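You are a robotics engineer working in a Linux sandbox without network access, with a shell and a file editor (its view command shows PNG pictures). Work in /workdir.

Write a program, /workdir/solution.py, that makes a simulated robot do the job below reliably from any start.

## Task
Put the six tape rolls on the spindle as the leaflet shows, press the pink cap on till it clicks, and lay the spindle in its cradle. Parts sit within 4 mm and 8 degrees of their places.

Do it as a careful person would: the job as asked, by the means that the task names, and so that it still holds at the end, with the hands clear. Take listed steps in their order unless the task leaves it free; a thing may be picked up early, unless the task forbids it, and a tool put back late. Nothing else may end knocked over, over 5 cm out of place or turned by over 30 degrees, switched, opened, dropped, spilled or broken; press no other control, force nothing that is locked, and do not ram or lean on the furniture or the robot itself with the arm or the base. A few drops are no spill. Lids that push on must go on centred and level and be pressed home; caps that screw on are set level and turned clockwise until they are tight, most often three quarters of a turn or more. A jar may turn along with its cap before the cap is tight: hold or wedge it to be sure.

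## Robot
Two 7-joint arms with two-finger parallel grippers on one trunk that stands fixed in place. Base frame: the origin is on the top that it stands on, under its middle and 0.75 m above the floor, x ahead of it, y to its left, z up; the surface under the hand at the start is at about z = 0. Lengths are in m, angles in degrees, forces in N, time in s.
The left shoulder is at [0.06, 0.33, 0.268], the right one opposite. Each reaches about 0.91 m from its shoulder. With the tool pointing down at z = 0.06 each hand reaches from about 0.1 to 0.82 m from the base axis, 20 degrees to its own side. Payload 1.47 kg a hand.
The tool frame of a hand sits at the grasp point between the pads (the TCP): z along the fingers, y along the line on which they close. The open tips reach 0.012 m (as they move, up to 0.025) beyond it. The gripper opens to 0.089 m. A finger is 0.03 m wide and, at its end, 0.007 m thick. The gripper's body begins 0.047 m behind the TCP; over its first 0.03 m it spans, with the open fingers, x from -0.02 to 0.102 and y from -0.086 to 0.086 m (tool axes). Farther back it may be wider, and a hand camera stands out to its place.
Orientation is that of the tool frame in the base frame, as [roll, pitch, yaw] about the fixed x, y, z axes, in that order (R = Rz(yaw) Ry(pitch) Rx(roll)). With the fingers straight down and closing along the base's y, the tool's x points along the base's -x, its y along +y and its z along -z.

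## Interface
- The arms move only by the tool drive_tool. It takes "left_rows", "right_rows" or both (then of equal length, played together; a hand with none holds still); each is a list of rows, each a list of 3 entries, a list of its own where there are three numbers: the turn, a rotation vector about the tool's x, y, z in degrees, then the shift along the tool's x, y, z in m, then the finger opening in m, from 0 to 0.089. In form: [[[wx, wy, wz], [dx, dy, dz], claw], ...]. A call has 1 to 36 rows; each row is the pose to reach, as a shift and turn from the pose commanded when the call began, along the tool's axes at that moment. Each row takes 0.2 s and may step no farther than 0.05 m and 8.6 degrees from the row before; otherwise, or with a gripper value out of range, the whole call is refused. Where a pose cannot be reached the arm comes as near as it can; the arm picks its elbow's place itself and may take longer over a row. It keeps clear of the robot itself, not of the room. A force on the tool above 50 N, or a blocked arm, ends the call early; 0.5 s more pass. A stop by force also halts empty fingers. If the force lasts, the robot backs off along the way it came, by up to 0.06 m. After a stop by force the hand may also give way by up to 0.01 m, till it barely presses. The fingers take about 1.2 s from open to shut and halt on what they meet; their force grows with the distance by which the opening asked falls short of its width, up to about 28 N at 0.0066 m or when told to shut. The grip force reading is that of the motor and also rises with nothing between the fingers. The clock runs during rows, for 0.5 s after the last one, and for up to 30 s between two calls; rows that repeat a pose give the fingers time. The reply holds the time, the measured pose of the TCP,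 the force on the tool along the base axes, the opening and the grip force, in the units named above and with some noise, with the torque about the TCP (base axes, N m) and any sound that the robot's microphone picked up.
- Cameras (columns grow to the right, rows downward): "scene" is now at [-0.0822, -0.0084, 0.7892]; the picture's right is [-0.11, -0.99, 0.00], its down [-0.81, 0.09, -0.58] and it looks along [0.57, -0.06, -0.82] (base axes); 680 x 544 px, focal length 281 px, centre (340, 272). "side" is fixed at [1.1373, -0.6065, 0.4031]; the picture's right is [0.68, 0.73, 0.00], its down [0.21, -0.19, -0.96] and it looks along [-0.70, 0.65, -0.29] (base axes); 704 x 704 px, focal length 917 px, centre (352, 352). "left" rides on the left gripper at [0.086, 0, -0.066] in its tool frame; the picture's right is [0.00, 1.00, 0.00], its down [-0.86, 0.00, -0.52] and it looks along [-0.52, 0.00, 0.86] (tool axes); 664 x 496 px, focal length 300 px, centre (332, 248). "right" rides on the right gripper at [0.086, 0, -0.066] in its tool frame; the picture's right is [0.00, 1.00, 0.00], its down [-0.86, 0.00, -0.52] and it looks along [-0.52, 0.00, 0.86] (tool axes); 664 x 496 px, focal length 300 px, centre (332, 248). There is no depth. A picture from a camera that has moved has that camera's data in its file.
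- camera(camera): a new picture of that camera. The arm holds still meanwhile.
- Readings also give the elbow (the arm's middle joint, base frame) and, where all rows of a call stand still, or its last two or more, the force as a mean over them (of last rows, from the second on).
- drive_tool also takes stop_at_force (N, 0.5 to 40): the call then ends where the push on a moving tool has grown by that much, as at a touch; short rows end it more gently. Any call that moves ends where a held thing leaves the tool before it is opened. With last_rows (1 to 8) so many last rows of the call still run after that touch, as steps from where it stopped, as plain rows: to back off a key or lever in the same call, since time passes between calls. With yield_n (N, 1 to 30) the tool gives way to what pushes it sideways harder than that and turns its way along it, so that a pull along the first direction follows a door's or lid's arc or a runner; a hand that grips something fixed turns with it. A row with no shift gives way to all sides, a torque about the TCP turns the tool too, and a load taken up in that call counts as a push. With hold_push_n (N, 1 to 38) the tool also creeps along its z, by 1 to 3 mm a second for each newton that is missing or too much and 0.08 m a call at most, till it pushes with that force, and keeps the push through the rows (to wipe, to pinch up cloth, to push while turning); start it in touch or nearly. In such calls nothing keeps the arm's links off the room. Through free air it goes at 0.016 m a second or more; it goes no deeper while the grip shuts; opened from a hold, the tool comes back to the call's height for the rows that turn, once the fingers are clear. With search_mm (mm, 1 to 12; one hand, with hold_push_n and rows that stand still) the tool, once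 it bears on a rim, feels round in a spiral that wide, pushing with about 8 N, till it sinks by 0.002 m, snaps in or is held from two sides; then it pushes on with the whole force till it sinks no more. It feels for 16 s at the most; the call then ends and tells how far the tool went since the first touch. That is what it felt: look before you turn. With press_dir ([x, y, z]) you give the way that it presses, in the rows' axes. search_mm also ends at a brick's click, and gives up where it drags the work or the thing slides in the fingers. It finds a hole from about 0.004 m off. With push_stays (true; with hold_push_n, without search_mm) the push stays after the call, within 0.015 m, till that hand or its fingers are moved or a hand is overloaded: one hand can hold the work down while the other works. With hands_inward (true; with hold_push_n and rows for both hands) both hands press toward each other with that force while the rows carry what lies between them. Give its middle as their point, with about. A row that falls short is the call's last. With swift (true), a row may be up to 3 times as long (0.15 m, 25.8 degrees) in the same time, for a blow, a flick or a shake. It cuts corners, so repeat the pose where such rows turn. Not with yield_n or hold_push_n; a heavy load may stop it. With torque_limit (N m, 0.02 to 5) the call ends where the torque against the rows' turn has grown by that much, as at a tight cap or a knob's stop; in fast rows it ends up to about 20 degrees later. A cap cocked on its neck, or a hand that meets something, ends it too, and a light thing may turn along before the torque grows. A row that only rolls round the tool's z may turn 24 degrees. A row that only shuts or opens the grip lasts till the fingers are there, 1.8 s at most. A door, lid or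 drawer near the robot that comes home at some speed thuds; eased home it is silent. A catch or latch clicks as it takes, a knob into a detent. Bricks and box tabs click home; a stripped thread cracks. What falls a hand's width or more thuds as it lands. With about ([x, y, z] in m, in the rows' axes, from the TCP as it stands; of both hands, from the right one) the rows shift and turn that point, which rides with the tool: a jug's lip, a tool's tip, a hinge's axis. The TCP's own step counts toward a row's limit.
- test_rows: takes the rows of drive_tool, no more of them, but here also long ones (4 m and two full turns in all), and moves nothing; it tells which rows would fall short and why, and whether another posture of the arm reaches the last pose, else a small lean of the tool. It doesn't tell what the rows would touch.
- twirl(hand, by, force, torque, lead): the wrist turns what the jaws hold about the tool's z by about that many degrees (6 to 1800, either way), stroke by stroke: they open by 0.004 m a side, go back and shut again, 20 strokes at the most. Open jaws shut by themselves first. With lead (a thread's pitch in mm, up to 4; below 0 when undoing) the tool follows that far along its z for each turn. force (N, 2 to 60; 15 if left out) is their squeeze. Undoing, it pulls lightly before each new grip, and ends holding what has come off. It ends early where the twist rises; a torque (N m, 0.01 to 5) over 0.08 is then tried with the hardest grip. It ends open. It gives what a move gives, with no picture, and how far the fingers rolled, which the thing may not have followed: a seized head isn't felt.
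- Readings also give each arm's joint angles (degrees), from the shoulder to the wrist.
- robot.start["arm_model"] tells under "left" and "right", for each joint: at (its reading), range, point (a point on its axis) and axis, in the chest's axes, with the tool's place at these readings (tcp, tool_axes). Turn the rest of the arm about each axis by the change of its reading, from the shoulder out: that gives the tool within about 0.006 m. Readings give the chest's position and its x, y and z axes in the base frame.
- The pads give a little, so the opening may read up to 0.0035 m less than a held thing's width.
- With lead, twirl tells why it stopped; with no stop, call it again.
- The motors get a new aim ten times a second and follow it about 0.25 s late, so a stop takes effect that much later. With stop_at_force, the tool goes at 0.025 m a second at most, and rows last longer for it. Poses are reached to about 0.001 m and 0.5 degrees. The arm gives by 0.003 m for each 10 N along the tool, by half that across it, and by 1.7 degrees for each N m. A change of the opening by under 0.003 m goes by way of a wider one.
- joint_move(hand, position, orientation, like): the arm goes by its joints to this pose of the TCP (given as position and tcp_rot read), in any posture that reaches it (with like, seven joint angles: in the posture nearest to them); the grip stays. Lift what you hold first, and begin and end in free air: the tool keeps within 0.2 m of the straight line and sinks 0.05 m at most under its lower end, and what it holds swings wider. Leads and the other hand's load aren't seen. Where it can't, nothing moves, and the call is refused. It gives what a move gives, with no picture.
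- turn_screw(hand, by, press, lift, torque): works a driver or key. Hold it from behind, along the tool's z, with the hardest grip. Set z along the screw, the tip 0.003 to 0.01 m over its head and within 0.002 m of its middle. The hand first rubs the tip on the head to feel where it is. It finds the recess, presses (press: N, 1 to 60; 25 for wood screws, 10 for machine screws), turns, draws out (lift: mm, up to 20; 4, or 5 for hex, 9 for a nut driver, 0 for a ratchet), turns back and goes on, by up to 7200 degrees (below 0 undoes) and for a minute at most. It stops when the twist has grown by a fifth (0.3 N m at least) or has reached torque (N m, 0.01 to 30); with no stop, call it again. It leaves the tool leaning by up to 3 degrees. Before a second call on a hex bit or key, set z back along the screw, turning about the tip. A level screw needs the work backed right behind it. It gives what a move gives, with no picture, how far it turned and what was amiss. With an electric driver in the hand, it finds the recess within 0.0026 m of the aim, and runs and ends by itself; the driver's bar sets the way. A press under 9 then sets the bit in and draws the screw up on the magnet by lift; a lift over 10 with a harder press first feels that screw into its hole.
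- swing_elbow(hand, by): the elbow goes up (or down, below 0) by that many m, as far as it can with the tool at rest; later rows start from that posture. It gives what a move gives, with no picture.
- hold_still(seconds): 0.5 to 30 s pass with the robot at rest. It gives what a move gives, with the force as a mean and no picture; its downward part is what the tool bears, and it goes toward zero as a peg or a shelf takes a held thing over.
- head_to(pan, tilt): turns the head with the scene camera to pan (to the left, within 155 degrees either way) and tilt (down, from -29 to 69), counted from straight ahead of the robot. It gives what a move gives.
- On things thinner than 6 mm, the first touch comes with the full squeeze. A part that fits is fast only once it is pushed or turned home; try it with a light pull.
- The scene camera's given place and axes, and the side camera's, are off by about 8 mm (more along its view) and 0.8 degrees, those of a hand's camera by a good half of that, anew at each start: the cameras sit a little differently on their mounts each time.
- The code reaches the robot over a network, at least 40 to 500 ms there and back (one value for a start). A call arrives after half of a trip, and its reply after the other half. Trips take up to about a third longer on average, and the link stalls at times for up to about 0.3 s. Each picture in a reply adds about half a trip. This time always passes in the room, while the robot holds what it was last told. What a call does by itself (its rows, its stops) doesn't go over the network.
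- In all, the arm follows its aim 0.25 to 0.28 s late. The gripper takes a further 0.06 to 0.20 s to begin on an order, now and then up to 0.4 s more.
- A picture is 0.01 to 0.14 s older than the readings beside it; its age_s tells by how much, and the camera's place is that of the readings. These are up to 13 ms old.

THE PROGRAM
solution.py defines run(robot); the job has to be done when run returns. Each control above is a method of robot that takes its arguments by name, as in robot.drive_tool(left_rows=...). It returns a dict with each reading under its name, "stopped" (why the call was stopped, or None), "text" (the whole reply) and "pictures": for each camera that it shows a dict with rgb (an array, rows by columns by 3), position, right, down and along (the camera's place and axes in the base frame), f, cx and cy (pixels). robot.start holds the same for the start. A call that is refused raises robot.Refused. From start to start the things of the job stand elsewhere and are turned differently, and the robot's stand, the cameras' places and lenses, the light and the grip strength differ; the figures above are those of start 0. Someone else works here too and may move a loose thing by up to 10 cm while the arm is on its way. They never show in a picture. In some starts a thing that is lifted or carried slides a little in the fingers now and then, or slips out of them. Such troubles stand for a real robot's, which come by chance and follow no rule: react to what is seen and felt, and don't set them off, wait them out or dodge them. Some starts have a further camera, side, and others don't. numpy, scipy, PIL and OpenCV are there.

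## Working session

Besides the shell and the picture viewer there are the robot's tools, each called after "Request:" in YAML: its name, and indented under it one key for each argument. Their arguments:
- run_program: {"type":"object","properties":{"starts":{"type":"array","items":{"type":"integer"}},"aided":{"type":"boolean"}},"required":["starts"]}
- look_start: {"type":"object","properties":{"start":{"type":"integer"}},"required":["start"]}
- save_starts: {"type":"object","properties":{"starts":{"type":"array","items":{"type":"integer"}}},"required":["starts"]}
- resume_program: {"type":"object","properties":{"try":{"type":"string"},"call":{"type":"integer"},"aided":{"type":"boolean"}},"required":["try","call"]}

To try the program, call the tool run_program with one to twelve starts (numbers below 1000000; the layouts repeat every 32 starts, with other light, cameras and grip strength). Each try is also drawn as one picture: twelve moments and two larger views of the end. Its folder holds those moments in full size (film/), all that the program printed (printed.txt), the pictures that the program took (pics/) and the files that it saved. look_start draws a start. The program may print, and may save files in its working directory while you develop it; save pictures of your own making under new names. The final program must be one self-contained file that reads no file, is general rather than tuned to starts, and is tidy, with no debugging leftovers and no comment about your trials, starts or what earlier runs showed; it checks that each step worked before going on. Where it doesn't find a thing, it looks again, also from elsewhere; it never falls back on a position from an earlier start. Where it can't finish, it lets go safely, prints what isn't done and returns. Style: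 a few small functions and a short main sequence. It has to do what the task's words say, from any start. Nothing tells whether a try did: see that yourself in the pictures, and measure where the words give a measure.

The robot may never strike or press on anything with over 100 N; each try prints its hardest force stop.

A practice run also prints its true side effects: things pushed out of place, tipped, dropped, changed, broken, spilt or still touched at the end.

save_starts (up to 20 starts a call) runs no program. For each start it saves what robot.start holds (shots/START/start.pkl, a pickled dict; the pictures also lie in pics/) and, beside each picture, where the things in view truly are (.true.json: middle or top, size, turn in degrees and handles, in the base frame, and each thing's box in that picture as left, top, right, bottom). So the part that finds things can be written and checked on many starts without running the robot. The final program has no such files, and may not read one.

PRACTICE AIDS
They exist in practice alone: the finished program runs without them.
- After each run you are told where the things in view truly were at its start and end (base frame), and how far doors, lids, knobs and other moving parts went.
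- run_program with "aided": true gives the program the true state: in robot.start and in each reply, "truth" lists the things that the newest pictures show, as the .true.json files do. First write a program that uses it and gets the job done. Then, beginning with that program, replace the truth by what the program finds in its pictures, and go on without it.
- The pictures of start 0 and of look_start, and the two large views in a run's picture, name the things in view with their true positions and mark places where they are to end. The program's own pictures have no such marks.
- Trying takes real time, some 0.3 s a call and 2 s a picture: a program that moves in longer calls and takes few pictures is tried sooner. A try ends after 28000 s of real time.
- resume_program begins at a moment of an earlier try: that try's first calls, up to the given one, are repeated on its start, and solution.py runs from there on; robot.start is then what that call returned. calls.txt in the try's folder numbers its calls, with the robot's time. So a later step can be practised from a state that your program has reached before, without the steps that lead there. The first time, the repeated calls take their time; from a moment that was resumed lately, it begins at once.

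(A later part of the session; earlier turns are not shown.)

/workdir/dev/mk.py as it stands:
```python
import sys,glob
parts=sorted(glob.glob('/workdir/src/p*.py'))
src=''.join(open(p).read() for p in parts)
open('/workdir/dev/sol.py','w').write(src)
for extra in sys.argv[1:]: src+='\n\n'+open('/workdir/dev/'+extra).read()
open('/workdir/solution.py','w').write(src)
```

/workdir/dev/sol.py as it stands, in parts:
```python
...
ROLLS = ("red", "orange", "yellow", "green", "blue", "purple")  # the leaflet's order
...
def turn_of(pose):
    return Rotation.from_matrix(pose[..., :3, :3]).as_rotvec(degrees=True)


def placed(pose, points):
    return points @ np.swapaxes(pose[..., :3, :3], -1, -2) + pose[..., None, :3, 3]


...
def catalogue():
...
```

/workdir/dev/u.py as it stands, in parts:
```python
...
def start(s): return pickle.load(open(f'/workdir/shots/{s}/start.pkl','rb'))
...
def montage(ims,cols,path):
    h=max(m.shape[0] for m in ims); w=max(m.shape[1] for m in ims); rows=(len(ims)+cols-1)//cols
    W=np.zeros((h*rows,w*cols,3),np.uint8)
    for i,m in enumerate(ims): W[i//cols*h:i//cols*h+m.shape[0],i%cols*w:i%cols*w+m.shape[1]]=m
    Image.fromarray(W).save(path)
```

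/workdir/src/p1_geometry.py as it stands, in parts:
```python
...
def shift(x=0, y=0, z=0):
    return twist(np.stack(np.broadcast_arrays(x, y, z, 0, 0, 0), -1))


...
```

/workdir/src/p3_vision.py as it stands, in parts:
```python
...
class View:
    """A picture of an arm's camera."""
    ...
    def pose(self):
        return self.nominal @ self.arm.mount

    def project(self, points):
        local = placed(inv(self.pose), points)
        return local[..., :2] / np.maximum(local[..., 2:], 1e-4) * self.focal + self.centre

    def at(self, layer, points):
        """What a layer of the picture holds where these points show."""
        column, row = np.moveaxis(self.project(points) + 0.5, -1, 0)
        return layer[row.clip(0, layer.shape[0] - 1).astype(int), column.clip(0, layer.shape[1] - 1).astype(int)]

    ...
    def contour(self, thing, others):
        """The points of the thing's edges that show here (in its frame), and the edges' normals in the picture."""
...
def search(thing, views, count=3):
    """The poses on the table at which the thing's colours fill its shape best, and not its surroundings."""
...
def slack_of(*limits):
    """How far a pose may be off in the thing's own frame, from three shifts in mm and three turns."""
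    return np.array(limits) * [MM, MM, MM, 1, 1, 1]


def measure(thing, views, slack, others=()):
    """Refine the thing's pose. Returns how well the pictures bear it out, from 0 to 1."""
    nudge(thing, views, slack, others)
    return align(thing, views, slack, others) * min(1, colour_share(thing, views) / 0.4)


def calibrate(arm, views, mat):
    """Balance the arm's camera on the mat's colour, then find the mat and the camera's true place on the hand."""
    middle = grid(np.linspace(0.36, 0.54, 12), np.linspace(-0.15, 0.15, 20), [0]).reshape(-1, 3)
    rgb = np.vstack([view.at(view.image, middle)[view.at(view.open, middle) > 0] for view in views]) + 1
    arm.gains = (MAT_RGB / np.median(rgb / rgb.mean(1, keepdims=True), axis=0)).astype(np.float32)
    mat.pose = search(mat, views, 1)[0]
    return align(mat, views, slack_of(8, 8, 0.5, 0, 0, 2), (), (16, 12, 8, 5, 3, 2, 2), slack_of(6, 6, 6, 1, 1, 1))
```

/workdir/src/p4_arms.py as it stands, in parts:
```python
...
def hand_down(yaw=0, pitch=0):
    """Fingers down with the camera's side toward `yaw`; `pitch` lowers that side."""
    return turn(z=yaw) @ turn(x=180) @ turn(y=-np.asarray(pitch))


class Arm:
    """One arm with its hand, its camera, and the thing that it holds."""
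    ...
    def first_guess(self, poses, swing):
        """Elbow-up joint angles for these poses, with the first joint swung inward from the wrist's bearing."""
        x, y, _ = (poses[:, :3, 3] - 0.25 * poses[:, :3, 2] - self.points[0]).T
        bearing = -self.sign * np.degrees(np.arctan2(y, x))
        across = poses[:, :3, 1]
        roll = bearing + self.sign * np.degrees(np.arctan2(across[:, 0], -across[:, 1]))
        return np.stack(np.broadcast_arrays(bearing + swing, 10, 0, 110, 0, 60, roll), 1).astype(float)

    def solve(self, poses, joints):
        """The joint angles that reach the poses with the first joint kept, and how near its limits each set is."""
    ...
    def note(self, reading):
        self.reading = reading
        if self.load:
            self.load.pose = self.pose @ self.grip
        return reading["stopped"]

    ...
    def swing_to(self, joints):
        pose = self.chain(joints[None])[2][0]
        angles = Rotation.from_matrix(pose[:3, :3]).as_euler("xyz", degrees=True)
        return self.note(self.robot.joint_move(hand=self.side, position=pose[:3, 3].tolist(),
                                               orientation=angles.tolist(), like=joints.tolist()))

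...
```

View /workdir/pics/m.png

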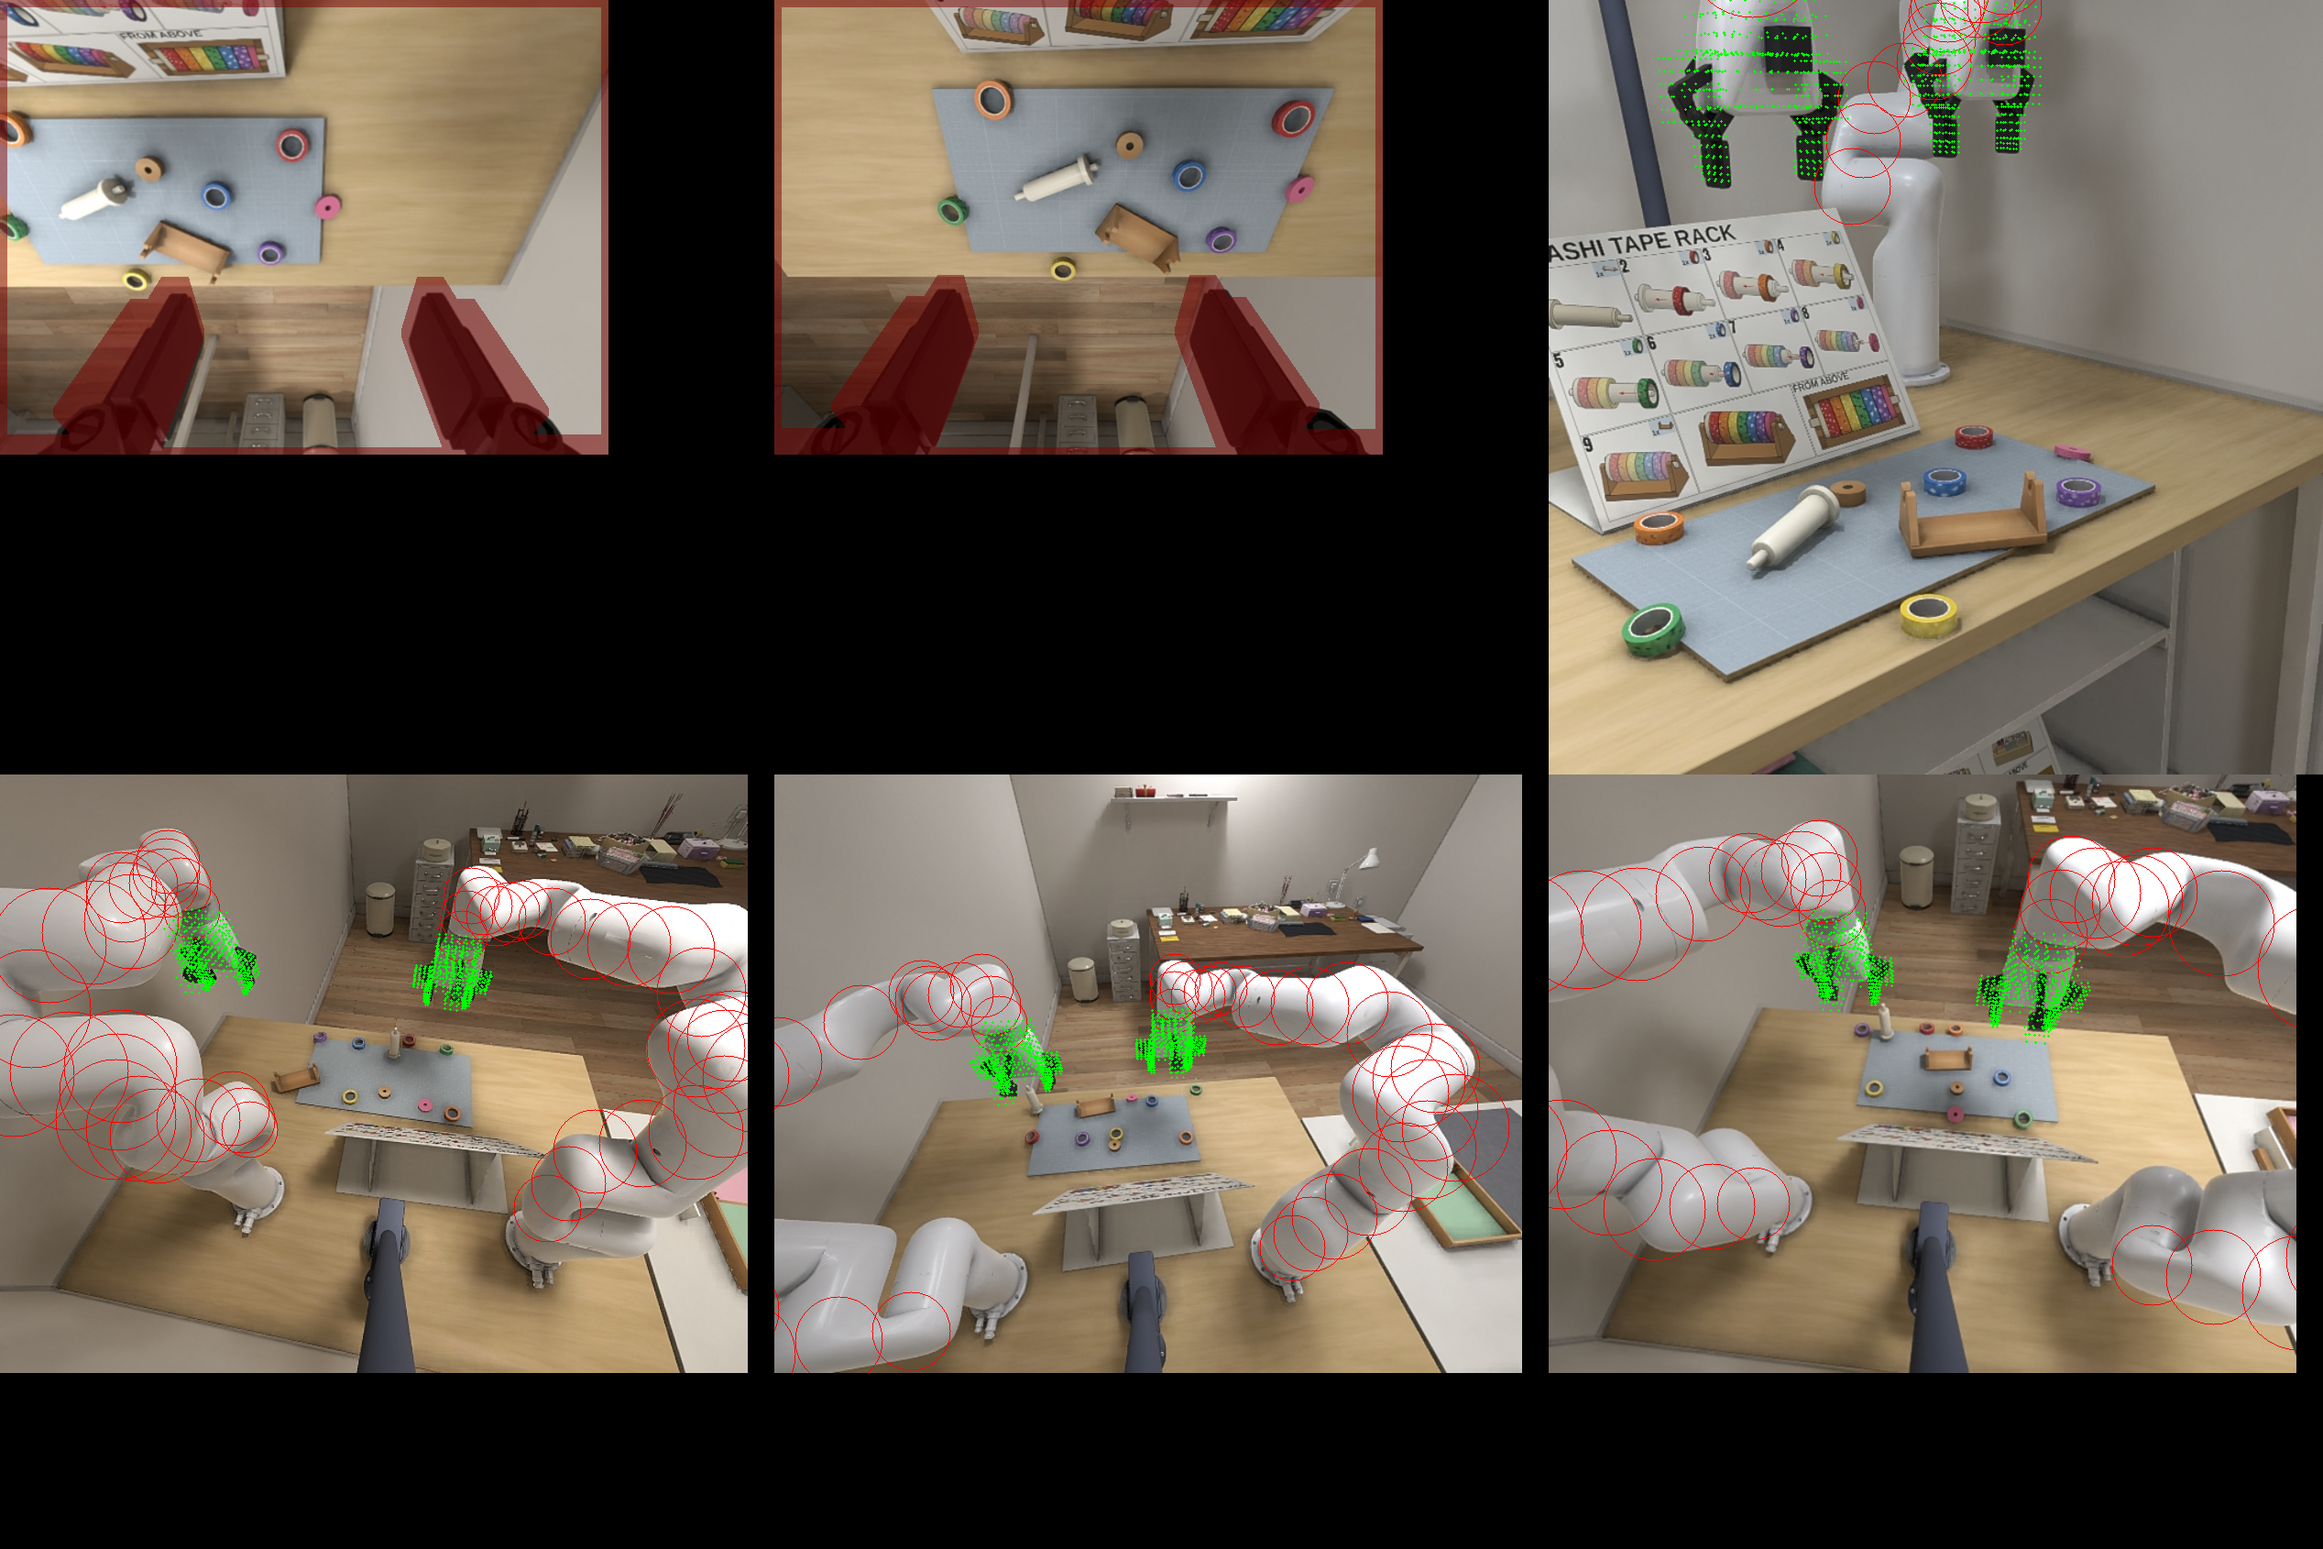

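```bash
cd /workdir/dev && cat > probe_survey.py <<'EOF'
import pickle
def run(robot):
    arms=[Arm(robot,h) for h in('left','right')]; log=[]
    def go(a,x,y,z,yaw,pitch):
        P=(shift(x,y*a.sign,z)@hand_down(yaw*a.sign,pitch))[None]; g=a.first_guess(P,0); g[:,0]=np.maximum(g[:,0],20)
        q,sp=a.solve(P,g); st=a.swing_to(q[0])
        if st: print(st)
        return q[0]
    for a in arms: go(a,.44,.33,.32,-170,0)
    for a in arms:
        for p in [(.42,.18,.30,-170,0),(.46,.06,.26,-90,0),(.55,.14,.26,0,0),(.43,.02,.21,30,25),(.44,.28,.28,90,0),(.44,.33,.30,0,0)]:
            q=go(a,*p); a.note(robot.hold_still(seconds=0.5)); r=robot.camera(camera=a.side)
            log.append((a.side,{k:v for k,v in a.reading.items() if k!='pictures'},r['pictures'][a.side],q))
    pickle.dump(({k:v for k,v in robot.start.items() if k!='pictures'},log),open('log.pkl','wb'))
EOF
python3 mk.py probe_survey.py
```

```text
(no output)
```

Request:
run_program:
  starts: [0,1,2,3,4,5,6,7,8,10,13,15]
  aided: true

```text
start 0: the program ran to its end; ended at 44 s after 38 calls; force stops 0; side effects: none; picture: runs/008_start0/film.png
truly, at the start (base frame, m): wooden cradle middle [0.54, -0.013, 0.036], turned 59.0 degrees; tape spindle middle [0.442, -0.145, 0.025], turned -159.0 degrees; red tape roll middle [0.356, 0.174, 0.016], turned -28.0 degrees; orange tape roll middle [0.333, -0.219, 0.016], turned 116.0 degrees; yellow tape roll middle [0.618, -0.139, 0.008], turned -96.0 degrees; green tape roll middle [0.495, -0.311, 0.013], turned -26.0 degrees; blue tape roll middle [0.435, 0.052, 0.016], turned -7.0 degrees; purple tape roll middle [0.549, 0.13, 0.016], turned -133.0 degrees; end cap middle [0.459, 0.229, 0.01], turned -120.0 degrees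; rack leaflet middle [0.18, -0.045, 0.133], turned 92.0 degrees; tape board middle [0.45, -0.04, 0.012], turned 90.0 degrees
truly, at the end (base frame, m): wooden cradle middle [0.54, -0.013, 0.036], turned 59.0 degrees; tape spindle middle [0.442, -0.145, 0.025], turned -159.0 degrees; red tape roll middle [0.356, 0.174, 0.016], turned -28.0 degrees; orange tape roll middle [0.333, -0.219, 0.016], turned 116.0 degrees; yellow tape roll middle [0.618, -0.139, 0.008], turned -96.0 degrees; green tape roll middle [0.495, -0.311, 0.013], turned -26.0 degrees; blue tape roll middle [0.435, 0.052, 0.016], turned -7.0 degrees; purple tape roll middle [0.549, 0.13, 0.016], turned -133.0 degrees; end cap middle [0.459, 0.229, 0.01], turned -120.0 degrees; tape board middle [0.45, -0.04, 0.012], turned 90.0 degrees; rack leaflet middle [0.18, -0.045, 0.133], turned 92.0 degrees

start 1: the program ran to its end; ended at 56 s after 38 calls; force stops 0; side effects: none; picture: runs/008_start1/film.png
truly, at the start (base frame, m): wooden cradle middle [0.556, -0.018, 0.036], turned -142.0 degrees; tape spindle middle [0.27, -0.174, 0.054], turned -65.0 degrees; red tape roll middle [0.415, 0.283, 0.013], turned -146.0 degrees; orange tape roll middle [0.369, -0.07, 0.016], turned 100.0 degrees; yellow tape roll middle [0.403, 0.115, 0.016], turned 151.0 degrees; green tape roll middle [0.524, -0.236, 0.016], turned 15.0 degrees; blue tape roll middle [0.492, -0.168, 0.016], turned -14.0 degrees; purple tape roll middle [0.492, 0.24, 0.016], turned -40.0 degrees; end cap middle [0.587, 0.138, 0.01], turned 179.0 degrees; tape board middle [0.45, 0.01, 0.012], turned 90.0 degrees; rack leaflet middle [0.173, 0.031, 0.133], turned 91.0 degrees
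truly, at the end (base frame, m): wooden cradle middle [0.556, -0.018, 0.036], turned -142.0 degrees; tape spindle middle [0.27, -0.174, 0.054], turned -65.0 degrees; red tape roll middle [0.415, 0.283, 0.013], turned -146.0 degrees; orange tape roll middle [0.369, -0.07, 0.016], turned 100.0 degrees; yellow tape roll middle [0.403, 0.115, 0.016], turned 151.0 degrees; green tape roll middle [0.524, -0.236, 0.016], turned 15.0 degrees; blue tape roll middle [0.492, -0.168, 0.016], turned -14.0 degrees; purple tape roll middle [0.492, 0.24, 0.016], turned -40.0 degrees; end cap middle [0.587, 0.138, 0.01], turned 179.0 degrees; tape board middle [0.45, 0.01, 0.012], turned 90.0 degrees

start 2: the program ran to its end; ended at 43 s after 38 calls; force stops 0; side effects: none; picture: runs/008_start2/film.png
truly, at the start (base frame, m): wooden cradle middle [0.544, -0.057, 0.036], turned -77.0 degrees; tape spindle middle [0.586, -0.285, 0.067], turned 133.0 degrees; red tape roll middle [0.324, 0.012, 0.016], turned 36.0 degrees; orange tape roll middle [0.456, -0.033, 0.016], turned -18.0 degrees; yellow tape roll middle [0.565, 0.251, 0.008], turned 3.0 degrees; green tape roll middle [0.413, -0.134, 0.016], turned -120.0 degrees; blue tape roll middle [0.401, 0.116, 0.016], turned 49.0 degrees; purple tape roll middle [0.37, 0.246, 0.008], turned 88.0 degrees; end cap middle [0.519, 0.083, 0.012], turned 146.0 degrees; tape board middle [0.45, -0.04, 0.012], turned 90.0 degrees; rack leaflet middle [0.175, -0.04, 0.133], turned 90.0 degrees
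truly, at the end (base frame, m): wooden cradle middle [0.544, -0.057, 0.036], turned -77.0 degrees; tape spindle middle [0.586, -0.285, 0.067], turned 133.0 degrees; red tape roll middle [0.324, 0.012, 0.016], turned 36.0 degrees; orange tape roll middle [0.456, -0.033, 0.016], turned -18.0 degrees; yellow tape roll middle [0.565, 0.251, 0.008], turned 3.0 degrees; green tape roll middle [0.413, -0.134, 0.016], turned -120.0 degrees; blue tape roll middle [0.401, 0.116, 0.016], turned 49.0 degrees; purple tape roll middle [0.37, 0.246, 0.008], turned 88.0 degrees; end cap middle [0.519, 0.083, 0.012], turned 146.0 degrees; tape board middle [0.45, -0.04, 0.012], turned 90.0 degrees; rack leaflet middle [0.175, -0.04, 0.133], turned 90.0 degrees

start 3: the program ran to its end; ended at 51 s after 38 calls; force stops 0; side effects: none; picture: runs/008_start3/film.png
truly, at the start (base frame, m): wooden cradle middle [0.397, 0.331, 0.033], turned 114.0 degrees; tape spindle middle [0.537, 0.051, 0.075], turned -177.0 degrees; red tape roll middle [0.616, 0.007, 0.008], turned 164.0 degrees; orange tape roll middle [0.349, -0.141, 0.016], turned 151.0 degrees; yellow tape roll middle [0.358, 0.158, 0.016], turned -128.0 degrees; green tape roll middle [0.59, -0.12, 0.013], turned 19.0 degrees; blue tape roll middle [0.569, 0.173, 0.016], turned 47.0 degrees; purple tape roll middle [0.579, 0.31, 0.014], turned -164.0 degrees; end cap middle [0.367, -0.063, 0.012], turned -105.0 degrees; tape board middle [0.45, 0.06, 0.012], turned 90.0 degrees; rack leaflet middle [0.196, -0.065, 0.133], turned 92.0 degrees
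truly, at the end (base frame, m): wooden cradle middle [0.397, 0.331, 0.033], turned 114.0 degrees; tape spindle middle [0.537, 0.051, 0.075], turned -177.0 degrees; red tape roll middle [0.616, 0.007, 0.008], turned 164.0 degrees; orange tape roll middle [0.349, -0.141, 0.016], turned 151.0 degrees; yellow tape roll middle [0.358, 0.158, 0.016], turned -128.0 degrees; green tape roll middle [0.59, -0.12, 0.013], turned 19.0 degrees; blue tape roll middle [0.569, 0.173, 0.016], turned 47.0 degrees; purple tape roll middle [0.579, 0.31, 0.014], turned -164.0 degrees; end cap middle [0.367, -0.063, 0.012], turned -105.0 degrees; tape board middle [0.45, 0.06, 0.012], turned 90.0 degrees; rack leaflet middle [0.196, -0.065, 0.133], turned 92.0 degrees

start 4: the program ran to its end; ended at 46 s after 38 calls; force stops 0; side effects: none; picture: runs/008_start4/film.png
truly, at the start (base frame, m): wooden cradle middle [0.468, -0.036, 0.036], turned 69.0 degrees; tape spindle middle [0.43, -0.316, 0.067], turned -24.0 degrees; red tape roll middle [0.602, 0.03, 0.012], turned 13.0 degrees; orange tape roll middle [0.389, 0.097, 0.016], turned -128.0 degrees; yellow tape roll middle [0.345, 0.171, 0.016], turned 20.0 degrees; green tape roll middle [0.571, -0.26, 0.016], turned 19.0 degrees; blue tape roll middle [0.463, -0.24, 0.016], turned -22.0 degrees; purple tape roll middle [0.584, -0.096, 0.015], turned 40.0 degrees; end cap middle [0.309, -0.099, 0.009], turned 83.0 degrees; rack leaflet middle [0.175, -0.04, 0.133], turned 90.0 degrees; tape board middle [0.45, -0.04, 0.012], turned 90.0 degrees
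truly, at the end (base frame, m): wooden cradle middle [0.468, -0.036, 0.036], turned 69.0 degrees; tape spindle middle [0.43, -0.316, 0.067], turned -24.0 degrees; red tape roll middle [0.602, 0.03, 0.012], turned 13.0 degrees; orange tape roll middle [0.389, 0.097, 0.016], turned -128.0 degrees; yellow tape roll middle [0.345, 0.171, 0.016], turned 20.0 degrees; green tape roll middle [0.571, -0.26, 0.016], turned 19.0 degrees; blue tape roll middle [0.463, -0.24, 0.016], turned -22.0 degrees; purple tape roll middle [0.584, -0.096, 0.015], turned 40.0 degrees; end cap middle [0.309, -0.099, 0.009], turned 83.0 degrees; tape board middle [0.45, -0.04, 0.012], turned 90.0 degrees; rack leaflet middle [0.175, -0.04, 0.133], turned 90.0 degrees

start 5: the program ran to its end; ended at 55 s after 38 calls; force stops 0; side effects: none; picture: runs/008_start5/film.png
truly, at the start (base frame, m): wooden cradle middle [0.588, 0.042, 0.034], turned 108.0 degrees; tape spindle middle [0.34, 0.025, 0.075], turned -115.0 degrees; red tape roll middle [0.57, 0.2, 0.016], turned 127.0 degrees; orange tape roll middle [0.438, -0.007, 0.016], turned 17.0 degrees; yellow tape roll middle [0.458, 0.302, 0.016], turned 143.0 degrees; green tape roll middle [0.536, -0.195, 0.016], turned 158.0 degrees; blue tape roll middle [0.366, -0.172, 0.016], turned 147.0 degrees; purple tape roll middle [0.591, 0.298, 0.013], turned 101.0 degrees; end cap middle [0.356, 0.122, 0.012], turned 27.0 degrees; tape board middle [0.45, 0.06, 0.012], turned 90.0 degrees; rack leaflet middle [0.182, 0.037, 0.133], turned 94.0 degrees
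truly, at the end (base frame, m): wooden cradle middle [0.588, 0.042, 0.034], turned 108.0 degrees; tape spindle middle [0.34, 0.025, 0.075], turned -115.0 degrees; red tape roll middle [0.57, 0.2, 0.016], turned 127.0 degrees; orange tape roll middle [0.438, -0.007, 0.016], turned 17.0 degrees; yellow tape roll middle [0.458, 0.302, 0.016], turned 143.0 degrees; green tape roll middle [0.536, -0.195, 0.016], turned 158.0 degrees; blue tape roll middle [0.366, -0.172, 0.016], turned 147.0 degrees; purple tape roll middle [0.591, 0.298, 0.013], turned 101.0 degrees; end cap middle [0.356, 0.122, 0.012], turned 27.0 degrees; tape board middle [0.45, 0.06, 0.012], turned 90.0 degrees; rack leaflet middle [0.182, 0.037, 0.133], turned 94.0 degrees

start 6: the program ran to its end; ended at 54 s after 38 calls; force stops 0; side effects: none; picture: runs/008_start6/film.png
truly, at the start (base frame, m): wooden cradle middle [0.391, -0.197, 0.036], turned -152.0 degrees; tape spindle middle [0.35, 0.268, 0.075], turned 4.0 degrees; red tape roll middle [0.526, 0.189, 0.016], turned -47.0 degrees; orange tape roll middle [0.317, 0.184, 0.015], turned 145.0 degrees; yellow tape roll middle [0.577, 0.281, 0.016], turned 64.0 degrees; green tape roll middle [0.557, -0.291, 0.008], turned 178.0 degrees; blue tape roll middle [0.492, -0.053, 0.016], turned 0.0 degrees; purple tape roll middle [0.352, 0.091, 0.016], turned 48.0 degrees; end cap middle [0.472, 0.044, 0.012], turned 1.0 degrees; rack leaflet middle [0.175, 0.06, 0.133], turned 90.0 degrees; tape board middle [0.45, 0.06, 0.012], turned 90.0 degrees
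truly, at the end (base frame, m): wooden cradle middle [0.391, -0.197, 0.036], turned -152.0 degrees; tape spindle middle [0.35, 0.268, 0.075], turned 4.0 degrees; red tape roll middle [0.526, 0.189, 0.016], turned -47.0 degrees; orange tape roll middle [0.317, 0.184, 0.015], turned 145.0 degrees; yellow tape roll middle [0.577, 0.281, 0.016], turned 64.0 degrees; green tape roll middle [0.557, -0.291, 0.008], turned 178.0 degrees; blue tape roll middle [0.492, -0.053, 0.016], turned 0.0 degrees; purple tape roll middle [0.352, 0.091, 0.016], turned 48.0 degrees; end cap middle [0.472, 0.044, 0.012], turned 1.0 degrees; tape board middle [0.45, 0.06, 0.012], turned 90.0 degrees; rack leaflet middle [0.175, 0.06, 0.133], turned 90.0 degrees

start 7: the program ran to its end; ended at 45 s after 38 calls; force stops 0; side effects: none; picture: runs/008_start7/film.png
truly, at the start (base frame, m): wooden cradle middle [0.459, 0.079, 0.036], turned 178.0 degrees; tape spindle middle [0.591, -0.02, 0.067], turned -13.0 degrees; red tape roll middle [0.427, 0.255, 0.008], turned 92.0 degrees; orange tape roll middle [0.613, -0.137, 0.008], turned 155.0 degrees; yellow tape roll middle [0.412, -0.123, 0.016], turned 131.0 degrees; green tape roll middle [0.417, -0.271, 0.016], turned -51.0 degrees; blue tape roll middle [0.501, -0.169, 0.016], turned 42.0 degrees; purple tape roll middle [0.349, 0.177, 0.016], turned -155.0 degrees; end cap middle [0.448, 0.166, 0.012], turned -72.0 degrees; tape board middle [0.45, -0.04, 0.012], turned 90.0 degrees; rack leaflet middle [0.186, -0.039, 0.133], turned 92.0 degrees
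truly, at the end (base frame, m): wooden cradle middle [0.459, 0.079, 0.036], turned 178.0 degrees; tape spindle middle [0.591, -0.02, 0.067], turned -13.0 degrees; red tape roll middle [0.427, 0.255, 0.008], turned 92.0 degrees; orange tape roll middle [0.613, -0.137, 0.008], turned 155.0 degrees; yellow tape roll middle [0.412, -0.123, 0.016], turned 131.0 degrees; green tape roll middle [0.417, -0.271, 0.016], turned -51.0 degrees; blue tape roll middle [0.501, -0.169, 0.016], turned 42.0 degrees; purple tape roll middle [0.349, 0.177, 0.016], turned -155.0 degrees; end cap middle [0.448, 0.166, 0.012], turned -72.0 degrees; tape board middle [0.45, -0.04, 0.012], turned 90.0 degrees; rack leaflet middle [0.186, -0.039, 0.133], turned 92.0 degrees

start 8: the program ran to its end; ended at 48 s after 38 calls; force stops 0; side effects: none; picture: runs/008_start8/film.png
truly, at the start (base frame, m): wooden cradle middle [0.548, 0.122, 0.036], turned -82.0 degrees; tape spindle middle [0.562, 0.329, 0.067], turned -108.0 degrees; red tape roll middle [0.447, 0.325, 0.014], turned -100.0 degrees; orange tape roll middle [0.397, -0.168, 0.016], turned -136.0 degrees; yellow tape roll middle [0.431, 0.054, 0.016], turned 148.0 degrees; green tape roll middle [0.601, -0.244, 0.008], turned -145.0 degrees; blue tape roll middle [0.558, -0.074, 0.016], turned 159.0 degrees; purple tape roll middle [0.424, 0.163, 0.016], turned -97.0 degrees; end cap middle [0.581, -0.003, 0.012], turned -94.0 degrees; tape board middle [0.45, 0.06, 0.012], turned 90.0 degrees; rack leaflet middle [0.176, -0.019, 0.133], turned 92.0 degrees
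truly, at the end (base frame, m): wooden cradle middle [0.548, 0.122, 0.036], turned -82.0 degrees; tape spindle middle [0.562, 0.329, 0.067], turned -108.0 degrees; red tape roll middle [0.447, 0.325, 0.014], turned -100.0 degrees; orange tape roll middle [0.397, -0.168, 0.016], turned -136.0 degrees; yellow tape roll middle [0.431, 0.054, 0.016], turned 148.0 degrees; green tape roll middle [0.601, -0.244, 0.008], turned -145.0 degrees; blue tape roll middle [0.558, -0.074, 0.016], turned 159.0 degrees; purple tape roll middle [0.424, 0.163, 0.016], turned -97.0 degrees; end cap middle [0.581, -0.003, 0.012], turned -94.0 degrees; tape board middle [0.45, 0.06, 0.012], turned 90.0 degrees

start 10: the program ran to its end; ended at 48 s after 38 calls; force stops 0; side effects: none; picture: runs/008_start10/film.png
truly, at the start (base frame, m): wooden cradle middle [0.361, -0.046, 0.036], turned 57.0 degrees; tape spindle middle [0.591, 0.075, 0.067], turned 73.0 degrees; red tape roll middle [0.595, 0.247, 0.012], turned -163.0 degrees; orange tape roll middle [0.337, -0.162, 0.016], turned -142.0 degrees; yellow tape roll middle [0.35, 0.244, 0.016], turned -60.0 degrees; green tape roll middle [0.529, -0.013, 0.016], turned -1.0 degrees; blue tape roll middle [0.606, -0.014, 0.008], turned -109.0 degrees; purple tape roll middle [0.469, 0.216, 0.016], turned 146.0 degrees; end cap middle [0.316, 0.128, 0.011], turned 25.0 degrees; rack leaflet middle [0.175, 0.06, 0.133], turned 90.0 degrees; tape board middle [0.45, 0.06, 0.012], turned 90.0 degrees
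truly, at the end (base frame, m): wooden cradle middle [0.361, -0.046, 0.036], turned 57.0 degrees; tape spindle middle [0.591, 0.075, 0.067], turned 73.0 degrees; red tape roll middle [0.595, 0.247, 0.012], turned -163.0 degrees; orange tape roll middle [0.337, -0.162, 0.016], turned -142.0 degrees; yellow tape roll middle [0.35, 0.244, 0.016], turned -60.0 degrees; green tape roll middle [0.529, -0.013, 0.016], turned -1.0 degrees; blue tape roll middle [0.606, -0.014, 0.008], turned -109.0 degrees; purple tape roll middle [0.469, 0.216, 0.016], turned 146.0 degrees; end cap middle [0.316, 0.128, 0.011], turned 25.0 degrees; tape board middle [0.45, 0.06, 0.012], turned 90.0 degrees; rack leaflet middle [0.175, 0.06, 0.133], turned 90.0 degrees

start 13: the program ran to its end; ended at 61 s after 38 calls; force stops 0; side effects: none; picture: runs/008_start13/film.png
truly, at the start (base frame, m): wooden cradle middle [0.566, -0.071, 0.036], turned -55.0 degrees; tape spindle middle [0.4, -0.002, 0.075], turned -161.0 degrees; red tape roll middle [0.405, 0.219, 0.016], turned 179.0 degrees; orange tape roll middle [0.343, -0.142, 0.016], turned 46.0 degrees; yellow tape roll middle [0.405, 0.15, 0.016], turned 175.0 degrees; green tape roll middle [0.459, -0.242, 0.016], turned 36.0 degrees; blue tape roll middle [0.565, 0.044, 0.016], turned -43.0 degrees; purple tape roll middle [0.459, -0.157, 0.016], turned -90.0 degrees; end cap middle [0.314, 0.066, 0.01], turned 3.0 degrees; rack leaflet middle [0.175, -0.04, 0.133], turned 90.0 degrees; tape board middle [0.45, -0.04, 0.012], turned 90.0 degrees
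truly, at the end (base frame, m): wooden cradle middle [0.566, -0.071, 0.036], turned -55.0 degrees; tape spindle middle [0.4, -0.002, 0.075], turned -161.0 degrees; red tape roll middle [0.405, 0.219, 0.016], turned 179.0 degrees; orange tape roll middle [0.343, -0.142, 0.016], turned 46.0 degrees; yellow tape roll middle [0.405, 0.15, 0.016], turned 175.0 degrees; green tape roll middle [0.459, -0.242, 0.016], turned 36.0 degrees; blue tape roll middle [0.565, 0.044, 0.016], turned -43.0 degrees; purple tape roll middle [0.459, -0.157, 0.016], turned -90.0 degrees; end cap middle [0.314, 0.066, 0.01], turned 3.0 degrees; tape board middle [0.45, -0.04, 0.012], turned 90.0 degrees; rack leaflet middle [0.175, -0.04, 0.133], turned 90.0 degrees

start 15: the program ran to its end; ended at 55 s after 38 calls; force stops 0; side effects: none; picture: runs/008_start15/film.png
truly, at the start (base frame, m): wooden cradle middle [0.466, -0.084, 0.036], turned 89.0 degrees; tape spindle middle [0.322, -0.003, 0.075], turned 166.0 degrees; red tape roll middle [0.348, 0.172, 0.016], turned -36.0 degrees; orange tape roll middle [0.402, -0.298, 0.016], turned -4.0 degrees; yellow tape roll middle [0.503, -0.204, 0.016], turned 40.0 degrees; green tape roll middle [0.329, -0.207, 0.016], turned 154.0 degrees; blue tape roll middle [0.533, -0.333, 0.008], turned -177.0 degrees; purple tape roll middle [0.37, -0.116, 0.016], turned -129.0 degrees; end cap middle [0.591, -0.03, 0.009], turned -134.0 degrees; rack leaflet middle [0.172, -0.014, 0.133], turned 91.0 degrees; tape board middle [0.45, -0.04, 0.012], turned 90.0 degrees
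truly, at the end (base frame, m): wooden cradle middle [0.466, -0.084, 0.036], turned 89.0 degrees; tape spindle middle [0.322, -0.003, 0.075], turned 166.0 degrees; red tape roll middle [0.348, 0.172, 0.016], turned -36.0 degrees; orange tape roll middle [0.402, -0.298, 0.016], turned -4.0 degrees; yellow tape roll middle [0.503, -0.204, 0.016], turned 40.0 degrees; green tape roll middle [0.329, -0.207, 0.016], turned 154.0 degrees; blue tape roll middle [0.533, -0.333, 0.008], turned -177.0 degrees; purple tape roll middle [0.37, -0.116, 0.016], turned -129.0 degrees; end cap middle [0.591, -0.03, 0.009], turned -134.0 degrees; tape board middle [0.45, -0.04, 0.012], turned 90.0 degrees
```

```bash
cd /workdir && cat >> src/p3_vision.py <<'EOF'


def find(thing, views, others=()):
    """Search the whole workplace for the thing. Its pose is None afterwards if it was not seen."""
    found = [(SURE, None)]
    slack = slack_of(8, 8, 0, 0, 0, 2) if np.ptp(thing.bounds) > 0.2 else slack_of(3, 3, 3, 9, 9, 5)
    for thing.pose in search(thing, views):
        nearness = [view.at(view.open, placed(thing.pose, thing.corners)).mean()
                    / norm((view.pose - thing.pose)[:3, 3]) for view in views]
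        nearest = [views[number] for number in np.argsort(nearness)[-6:]]
        found.append((measure(thing, nearest, slack, others), thing.pose))
    thing.pose = max(found, key=lambda result: result[0])[1]
    return found
EOF
sed -i 's/^WORKPLACE = .*/&\nSURE = 0.3  # the least support at which a thing counts as seen/' src/p3_vision.py
cd dev; python3 mk.py; cat > off.py <<'EOF'
from sol import *
from u import montage
import pickle,time,sys
np.set_printoptions(suppress=True,linewidth=200,precision=1)
class R: pass
NAMES={'spindle':'tape spindle','cradle':'wooden cradle','pink':'end cap','mat':'tape board','leaflet':'rack leaflet',**{c:c+' tape roll' for c in ROLLS}}
def load(run):
    st,log=pickle.load(open(f'/workdir/runs/{run}/log.pkl','rb')); r=R(); r.start=st
    arms={h:Arm(r,h) for h in('left','right')}; V=[]
    for h,rd,p,q in log: arms[h].reading=rd; V.append(View(arms[h],p))
    return arms,V,{t['name']:t for t in st['truth']},log
def overlay(th,v,others=(),size=400):
    P,n=v.contour(th,others); uv=v.project(placed(th.pose,P)); c=v.project(placed(th.pose,th.corners)); half=min(330,np.ptp(c,axis=0).max()*.6); c=c.mean(0); k=size/2/half
    M=np.array([[k,0,(half-c[0])*k],[0,k,(half-c[1])*k]]); m=cv2.warpAffine(v.image,M,(size,size),flags=cv2.INTER_CUBIC).clip(0,255).astype(np.uint8)
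    for p in uv: cv2.circle(m,tuple(np.round(M@[*p,1]).astype(int)),1,(0,255,0),-1)
    return m
def err(k,th,T):
    t=T[NAMES[k]]; c=placed(th.pose,np.array([[0,0,.028] if k=='cradle' else [0,.0965,.133] if k=='leaflet' else [0,0,.012] if k=='mat' else [0,0,0]]))[0]
    return (c-t['centre'])*1e3,np.degrees(np.arccos(th.pose[2,2]))-t['tilt'],(np.degrees(np.arctan2(th.pose[1,0],th.pose[0,0]))-t['yaw']+90)%180-90
def calib(run,show=True):
    arms,V,T,log=load(run); things=catalogue()
    for h,a in arms.items():
        t=time.time(); s=calibrate(a,[v for v in V if v.arm is a],things['mat'])
        if show: print(run,h,'sup %.2f'%s,'mount',a.mount[:3,3]*1e3,turn_of(a.mount),'mat err',err('mat',things['mat'],T)[0],'%.1fs'%(time.time()-t),a.gains.round(2).tolist())
    return arms,V,T,things
if __name__=='__main__':
    for s in sys.argv[1:]:
        arms,V,T,things=calib('008_start'+s); ims=[]
        for k,th in things.items():
            if k in('mat','rack'): continue
            t=time.time(); f=find(th,V)
            if th.pose is None: print('  ',k,'NOT FOUND',[round(x[0],2) for x in f[1:]]); continue
            e=err(k,th,T); print('  ',k,e[0],'tilt %.0f yaw %.0f'%e[1:],[round(float(x[0]),2) for x in f[1:]],'%.1fs'%(time.time()-t))
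            ims.append(overlay(th,min(V,key=lambda v:norm((v.pose-th.pose)[:3,3])/(1e-3+v.at(v.open,placed(th.pose,th.corners)).mean()))))
        montage(ims,5,'/workdir/pics/m.png')
EOF
python3 off.py 0 1
```

```text
008_start0 left sup 0.84 mount [-0.6 -3.8 -2.6] [-0.4 -0.   0.2] mat err [ 0.7  0.4 -0.2] 0.7s [0.949999988079071, 1.0, 1.0499999523162842]
008_start0 right sup 0.85 mount [-1.1 -1.   3.9] [ 0.1 -0.  -0. ] mat err [ 0.5  0.4 -0.1] 0.7s [0.9399999976158142, 0.9900000095367432, 1.059999942779541]
   red [ 0.6  0.3 -0.7] tilt 0 yaw 31 [0.92, 0.6, 0.4] 3.8s
   orange [ 0.7  0.3 -0.4] tilt 1 yaw 64 [0.9, 0.6, 0.39] 3.8s
   yellow [ 0.6  0.7 -0.6] tilt 0 yaw -79 [0.88, 0.59, 0.35] 4.2s
   green [ 0.8  0.7 -0.1] tilt -0 yaw 35 [0.88, 0.39, 0.53] 4.0s
   blue [ 0.7  0.3 -0.4] tilt 0 yaw 7 [0.92, 0.3, 0.36] 4.3s
   purple [ 0.6  0.3 -0.8] tilt 1 yaw -55 [0.87, 0.36, 0.53] 4.6s
   pink [ 0.6  0.8 -0.4] tilt -0 yaw -55 [0.91, 0.91, 0.91] 3.4s
   spindle [0.1 0.7 0.2] tilt -0 yaw -61 [0.79, 0.54, 0.79] 38.0s
   cradle [ 0.6  0.3 -1. ] tilt 0 yaw 0 [0.78, 0.79, 0.78] 16.6s
   leaflet [378.2 348.2  -0. ] tilt 0 yaw -2 [0.32, 0.32, 0.27] 4.3s
008_start1 left sup 0.81 mount [-1.6  5.5  2.9] [-0.  -0.2  0.3] mat err [-0.3 -0.1 -0.3] 1.0s [0.9399999976158142, 0.9800000190734863, 1.0800000429153442]
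008_start1 right sup 0.86 mount [4.3 4.5 0.7] [-0.5 -0.1  0.1] mat err [-0.2 -0.1  0.4] 1.1s [0.8799999952316284, 1.0, 1.1299999952316284]
   red [-0.2  0.4 -0.2] tilt 4 yaw -28 [0.69, 0.35, 0.47] 5.6s
   orange [-0.3  0.  -0.4] tilt 0 yaw 79 [0.84, 0.52, 0.31] 4.4s
   yellow [-0.2 -0.  -0.3] tilt 1 yaw 28 [0.76, 0.47, 0.25] 4.2s
   green [-0.4 -0.2 -0.3] tilt 1 yaw -16 [0.86, 0.36, 0.33] 4.2s
   blue [-0.2 -0.2 -0.4] tilt 0 yaw 14 [0.91, 0.32, 0.36] 4.3s
   purple [-0.2 -0.  -0.2] tilt 0 yaw 40 [0.75, 0.36, 0.33] 4.6s
   pink [0.1 0.  0.3] tilt -0 yaw -4 [0.89, 0.89, 0.88] 3.9s
   spindle [-0.2 -0.3 -0.2] tilt -0 yaw 61 [0.3, 0.72, 0.35] 36.5s
   cradle [-0.2 -0.2 -0.8] tilt 0 yaw -0 [0.72, 0.73, 0.45] 17.1s
   leaflet [384.4 303.8  -0. ] tilt 0 yaw -1 [0.3, 0.32, 0.31] 3.9s
```

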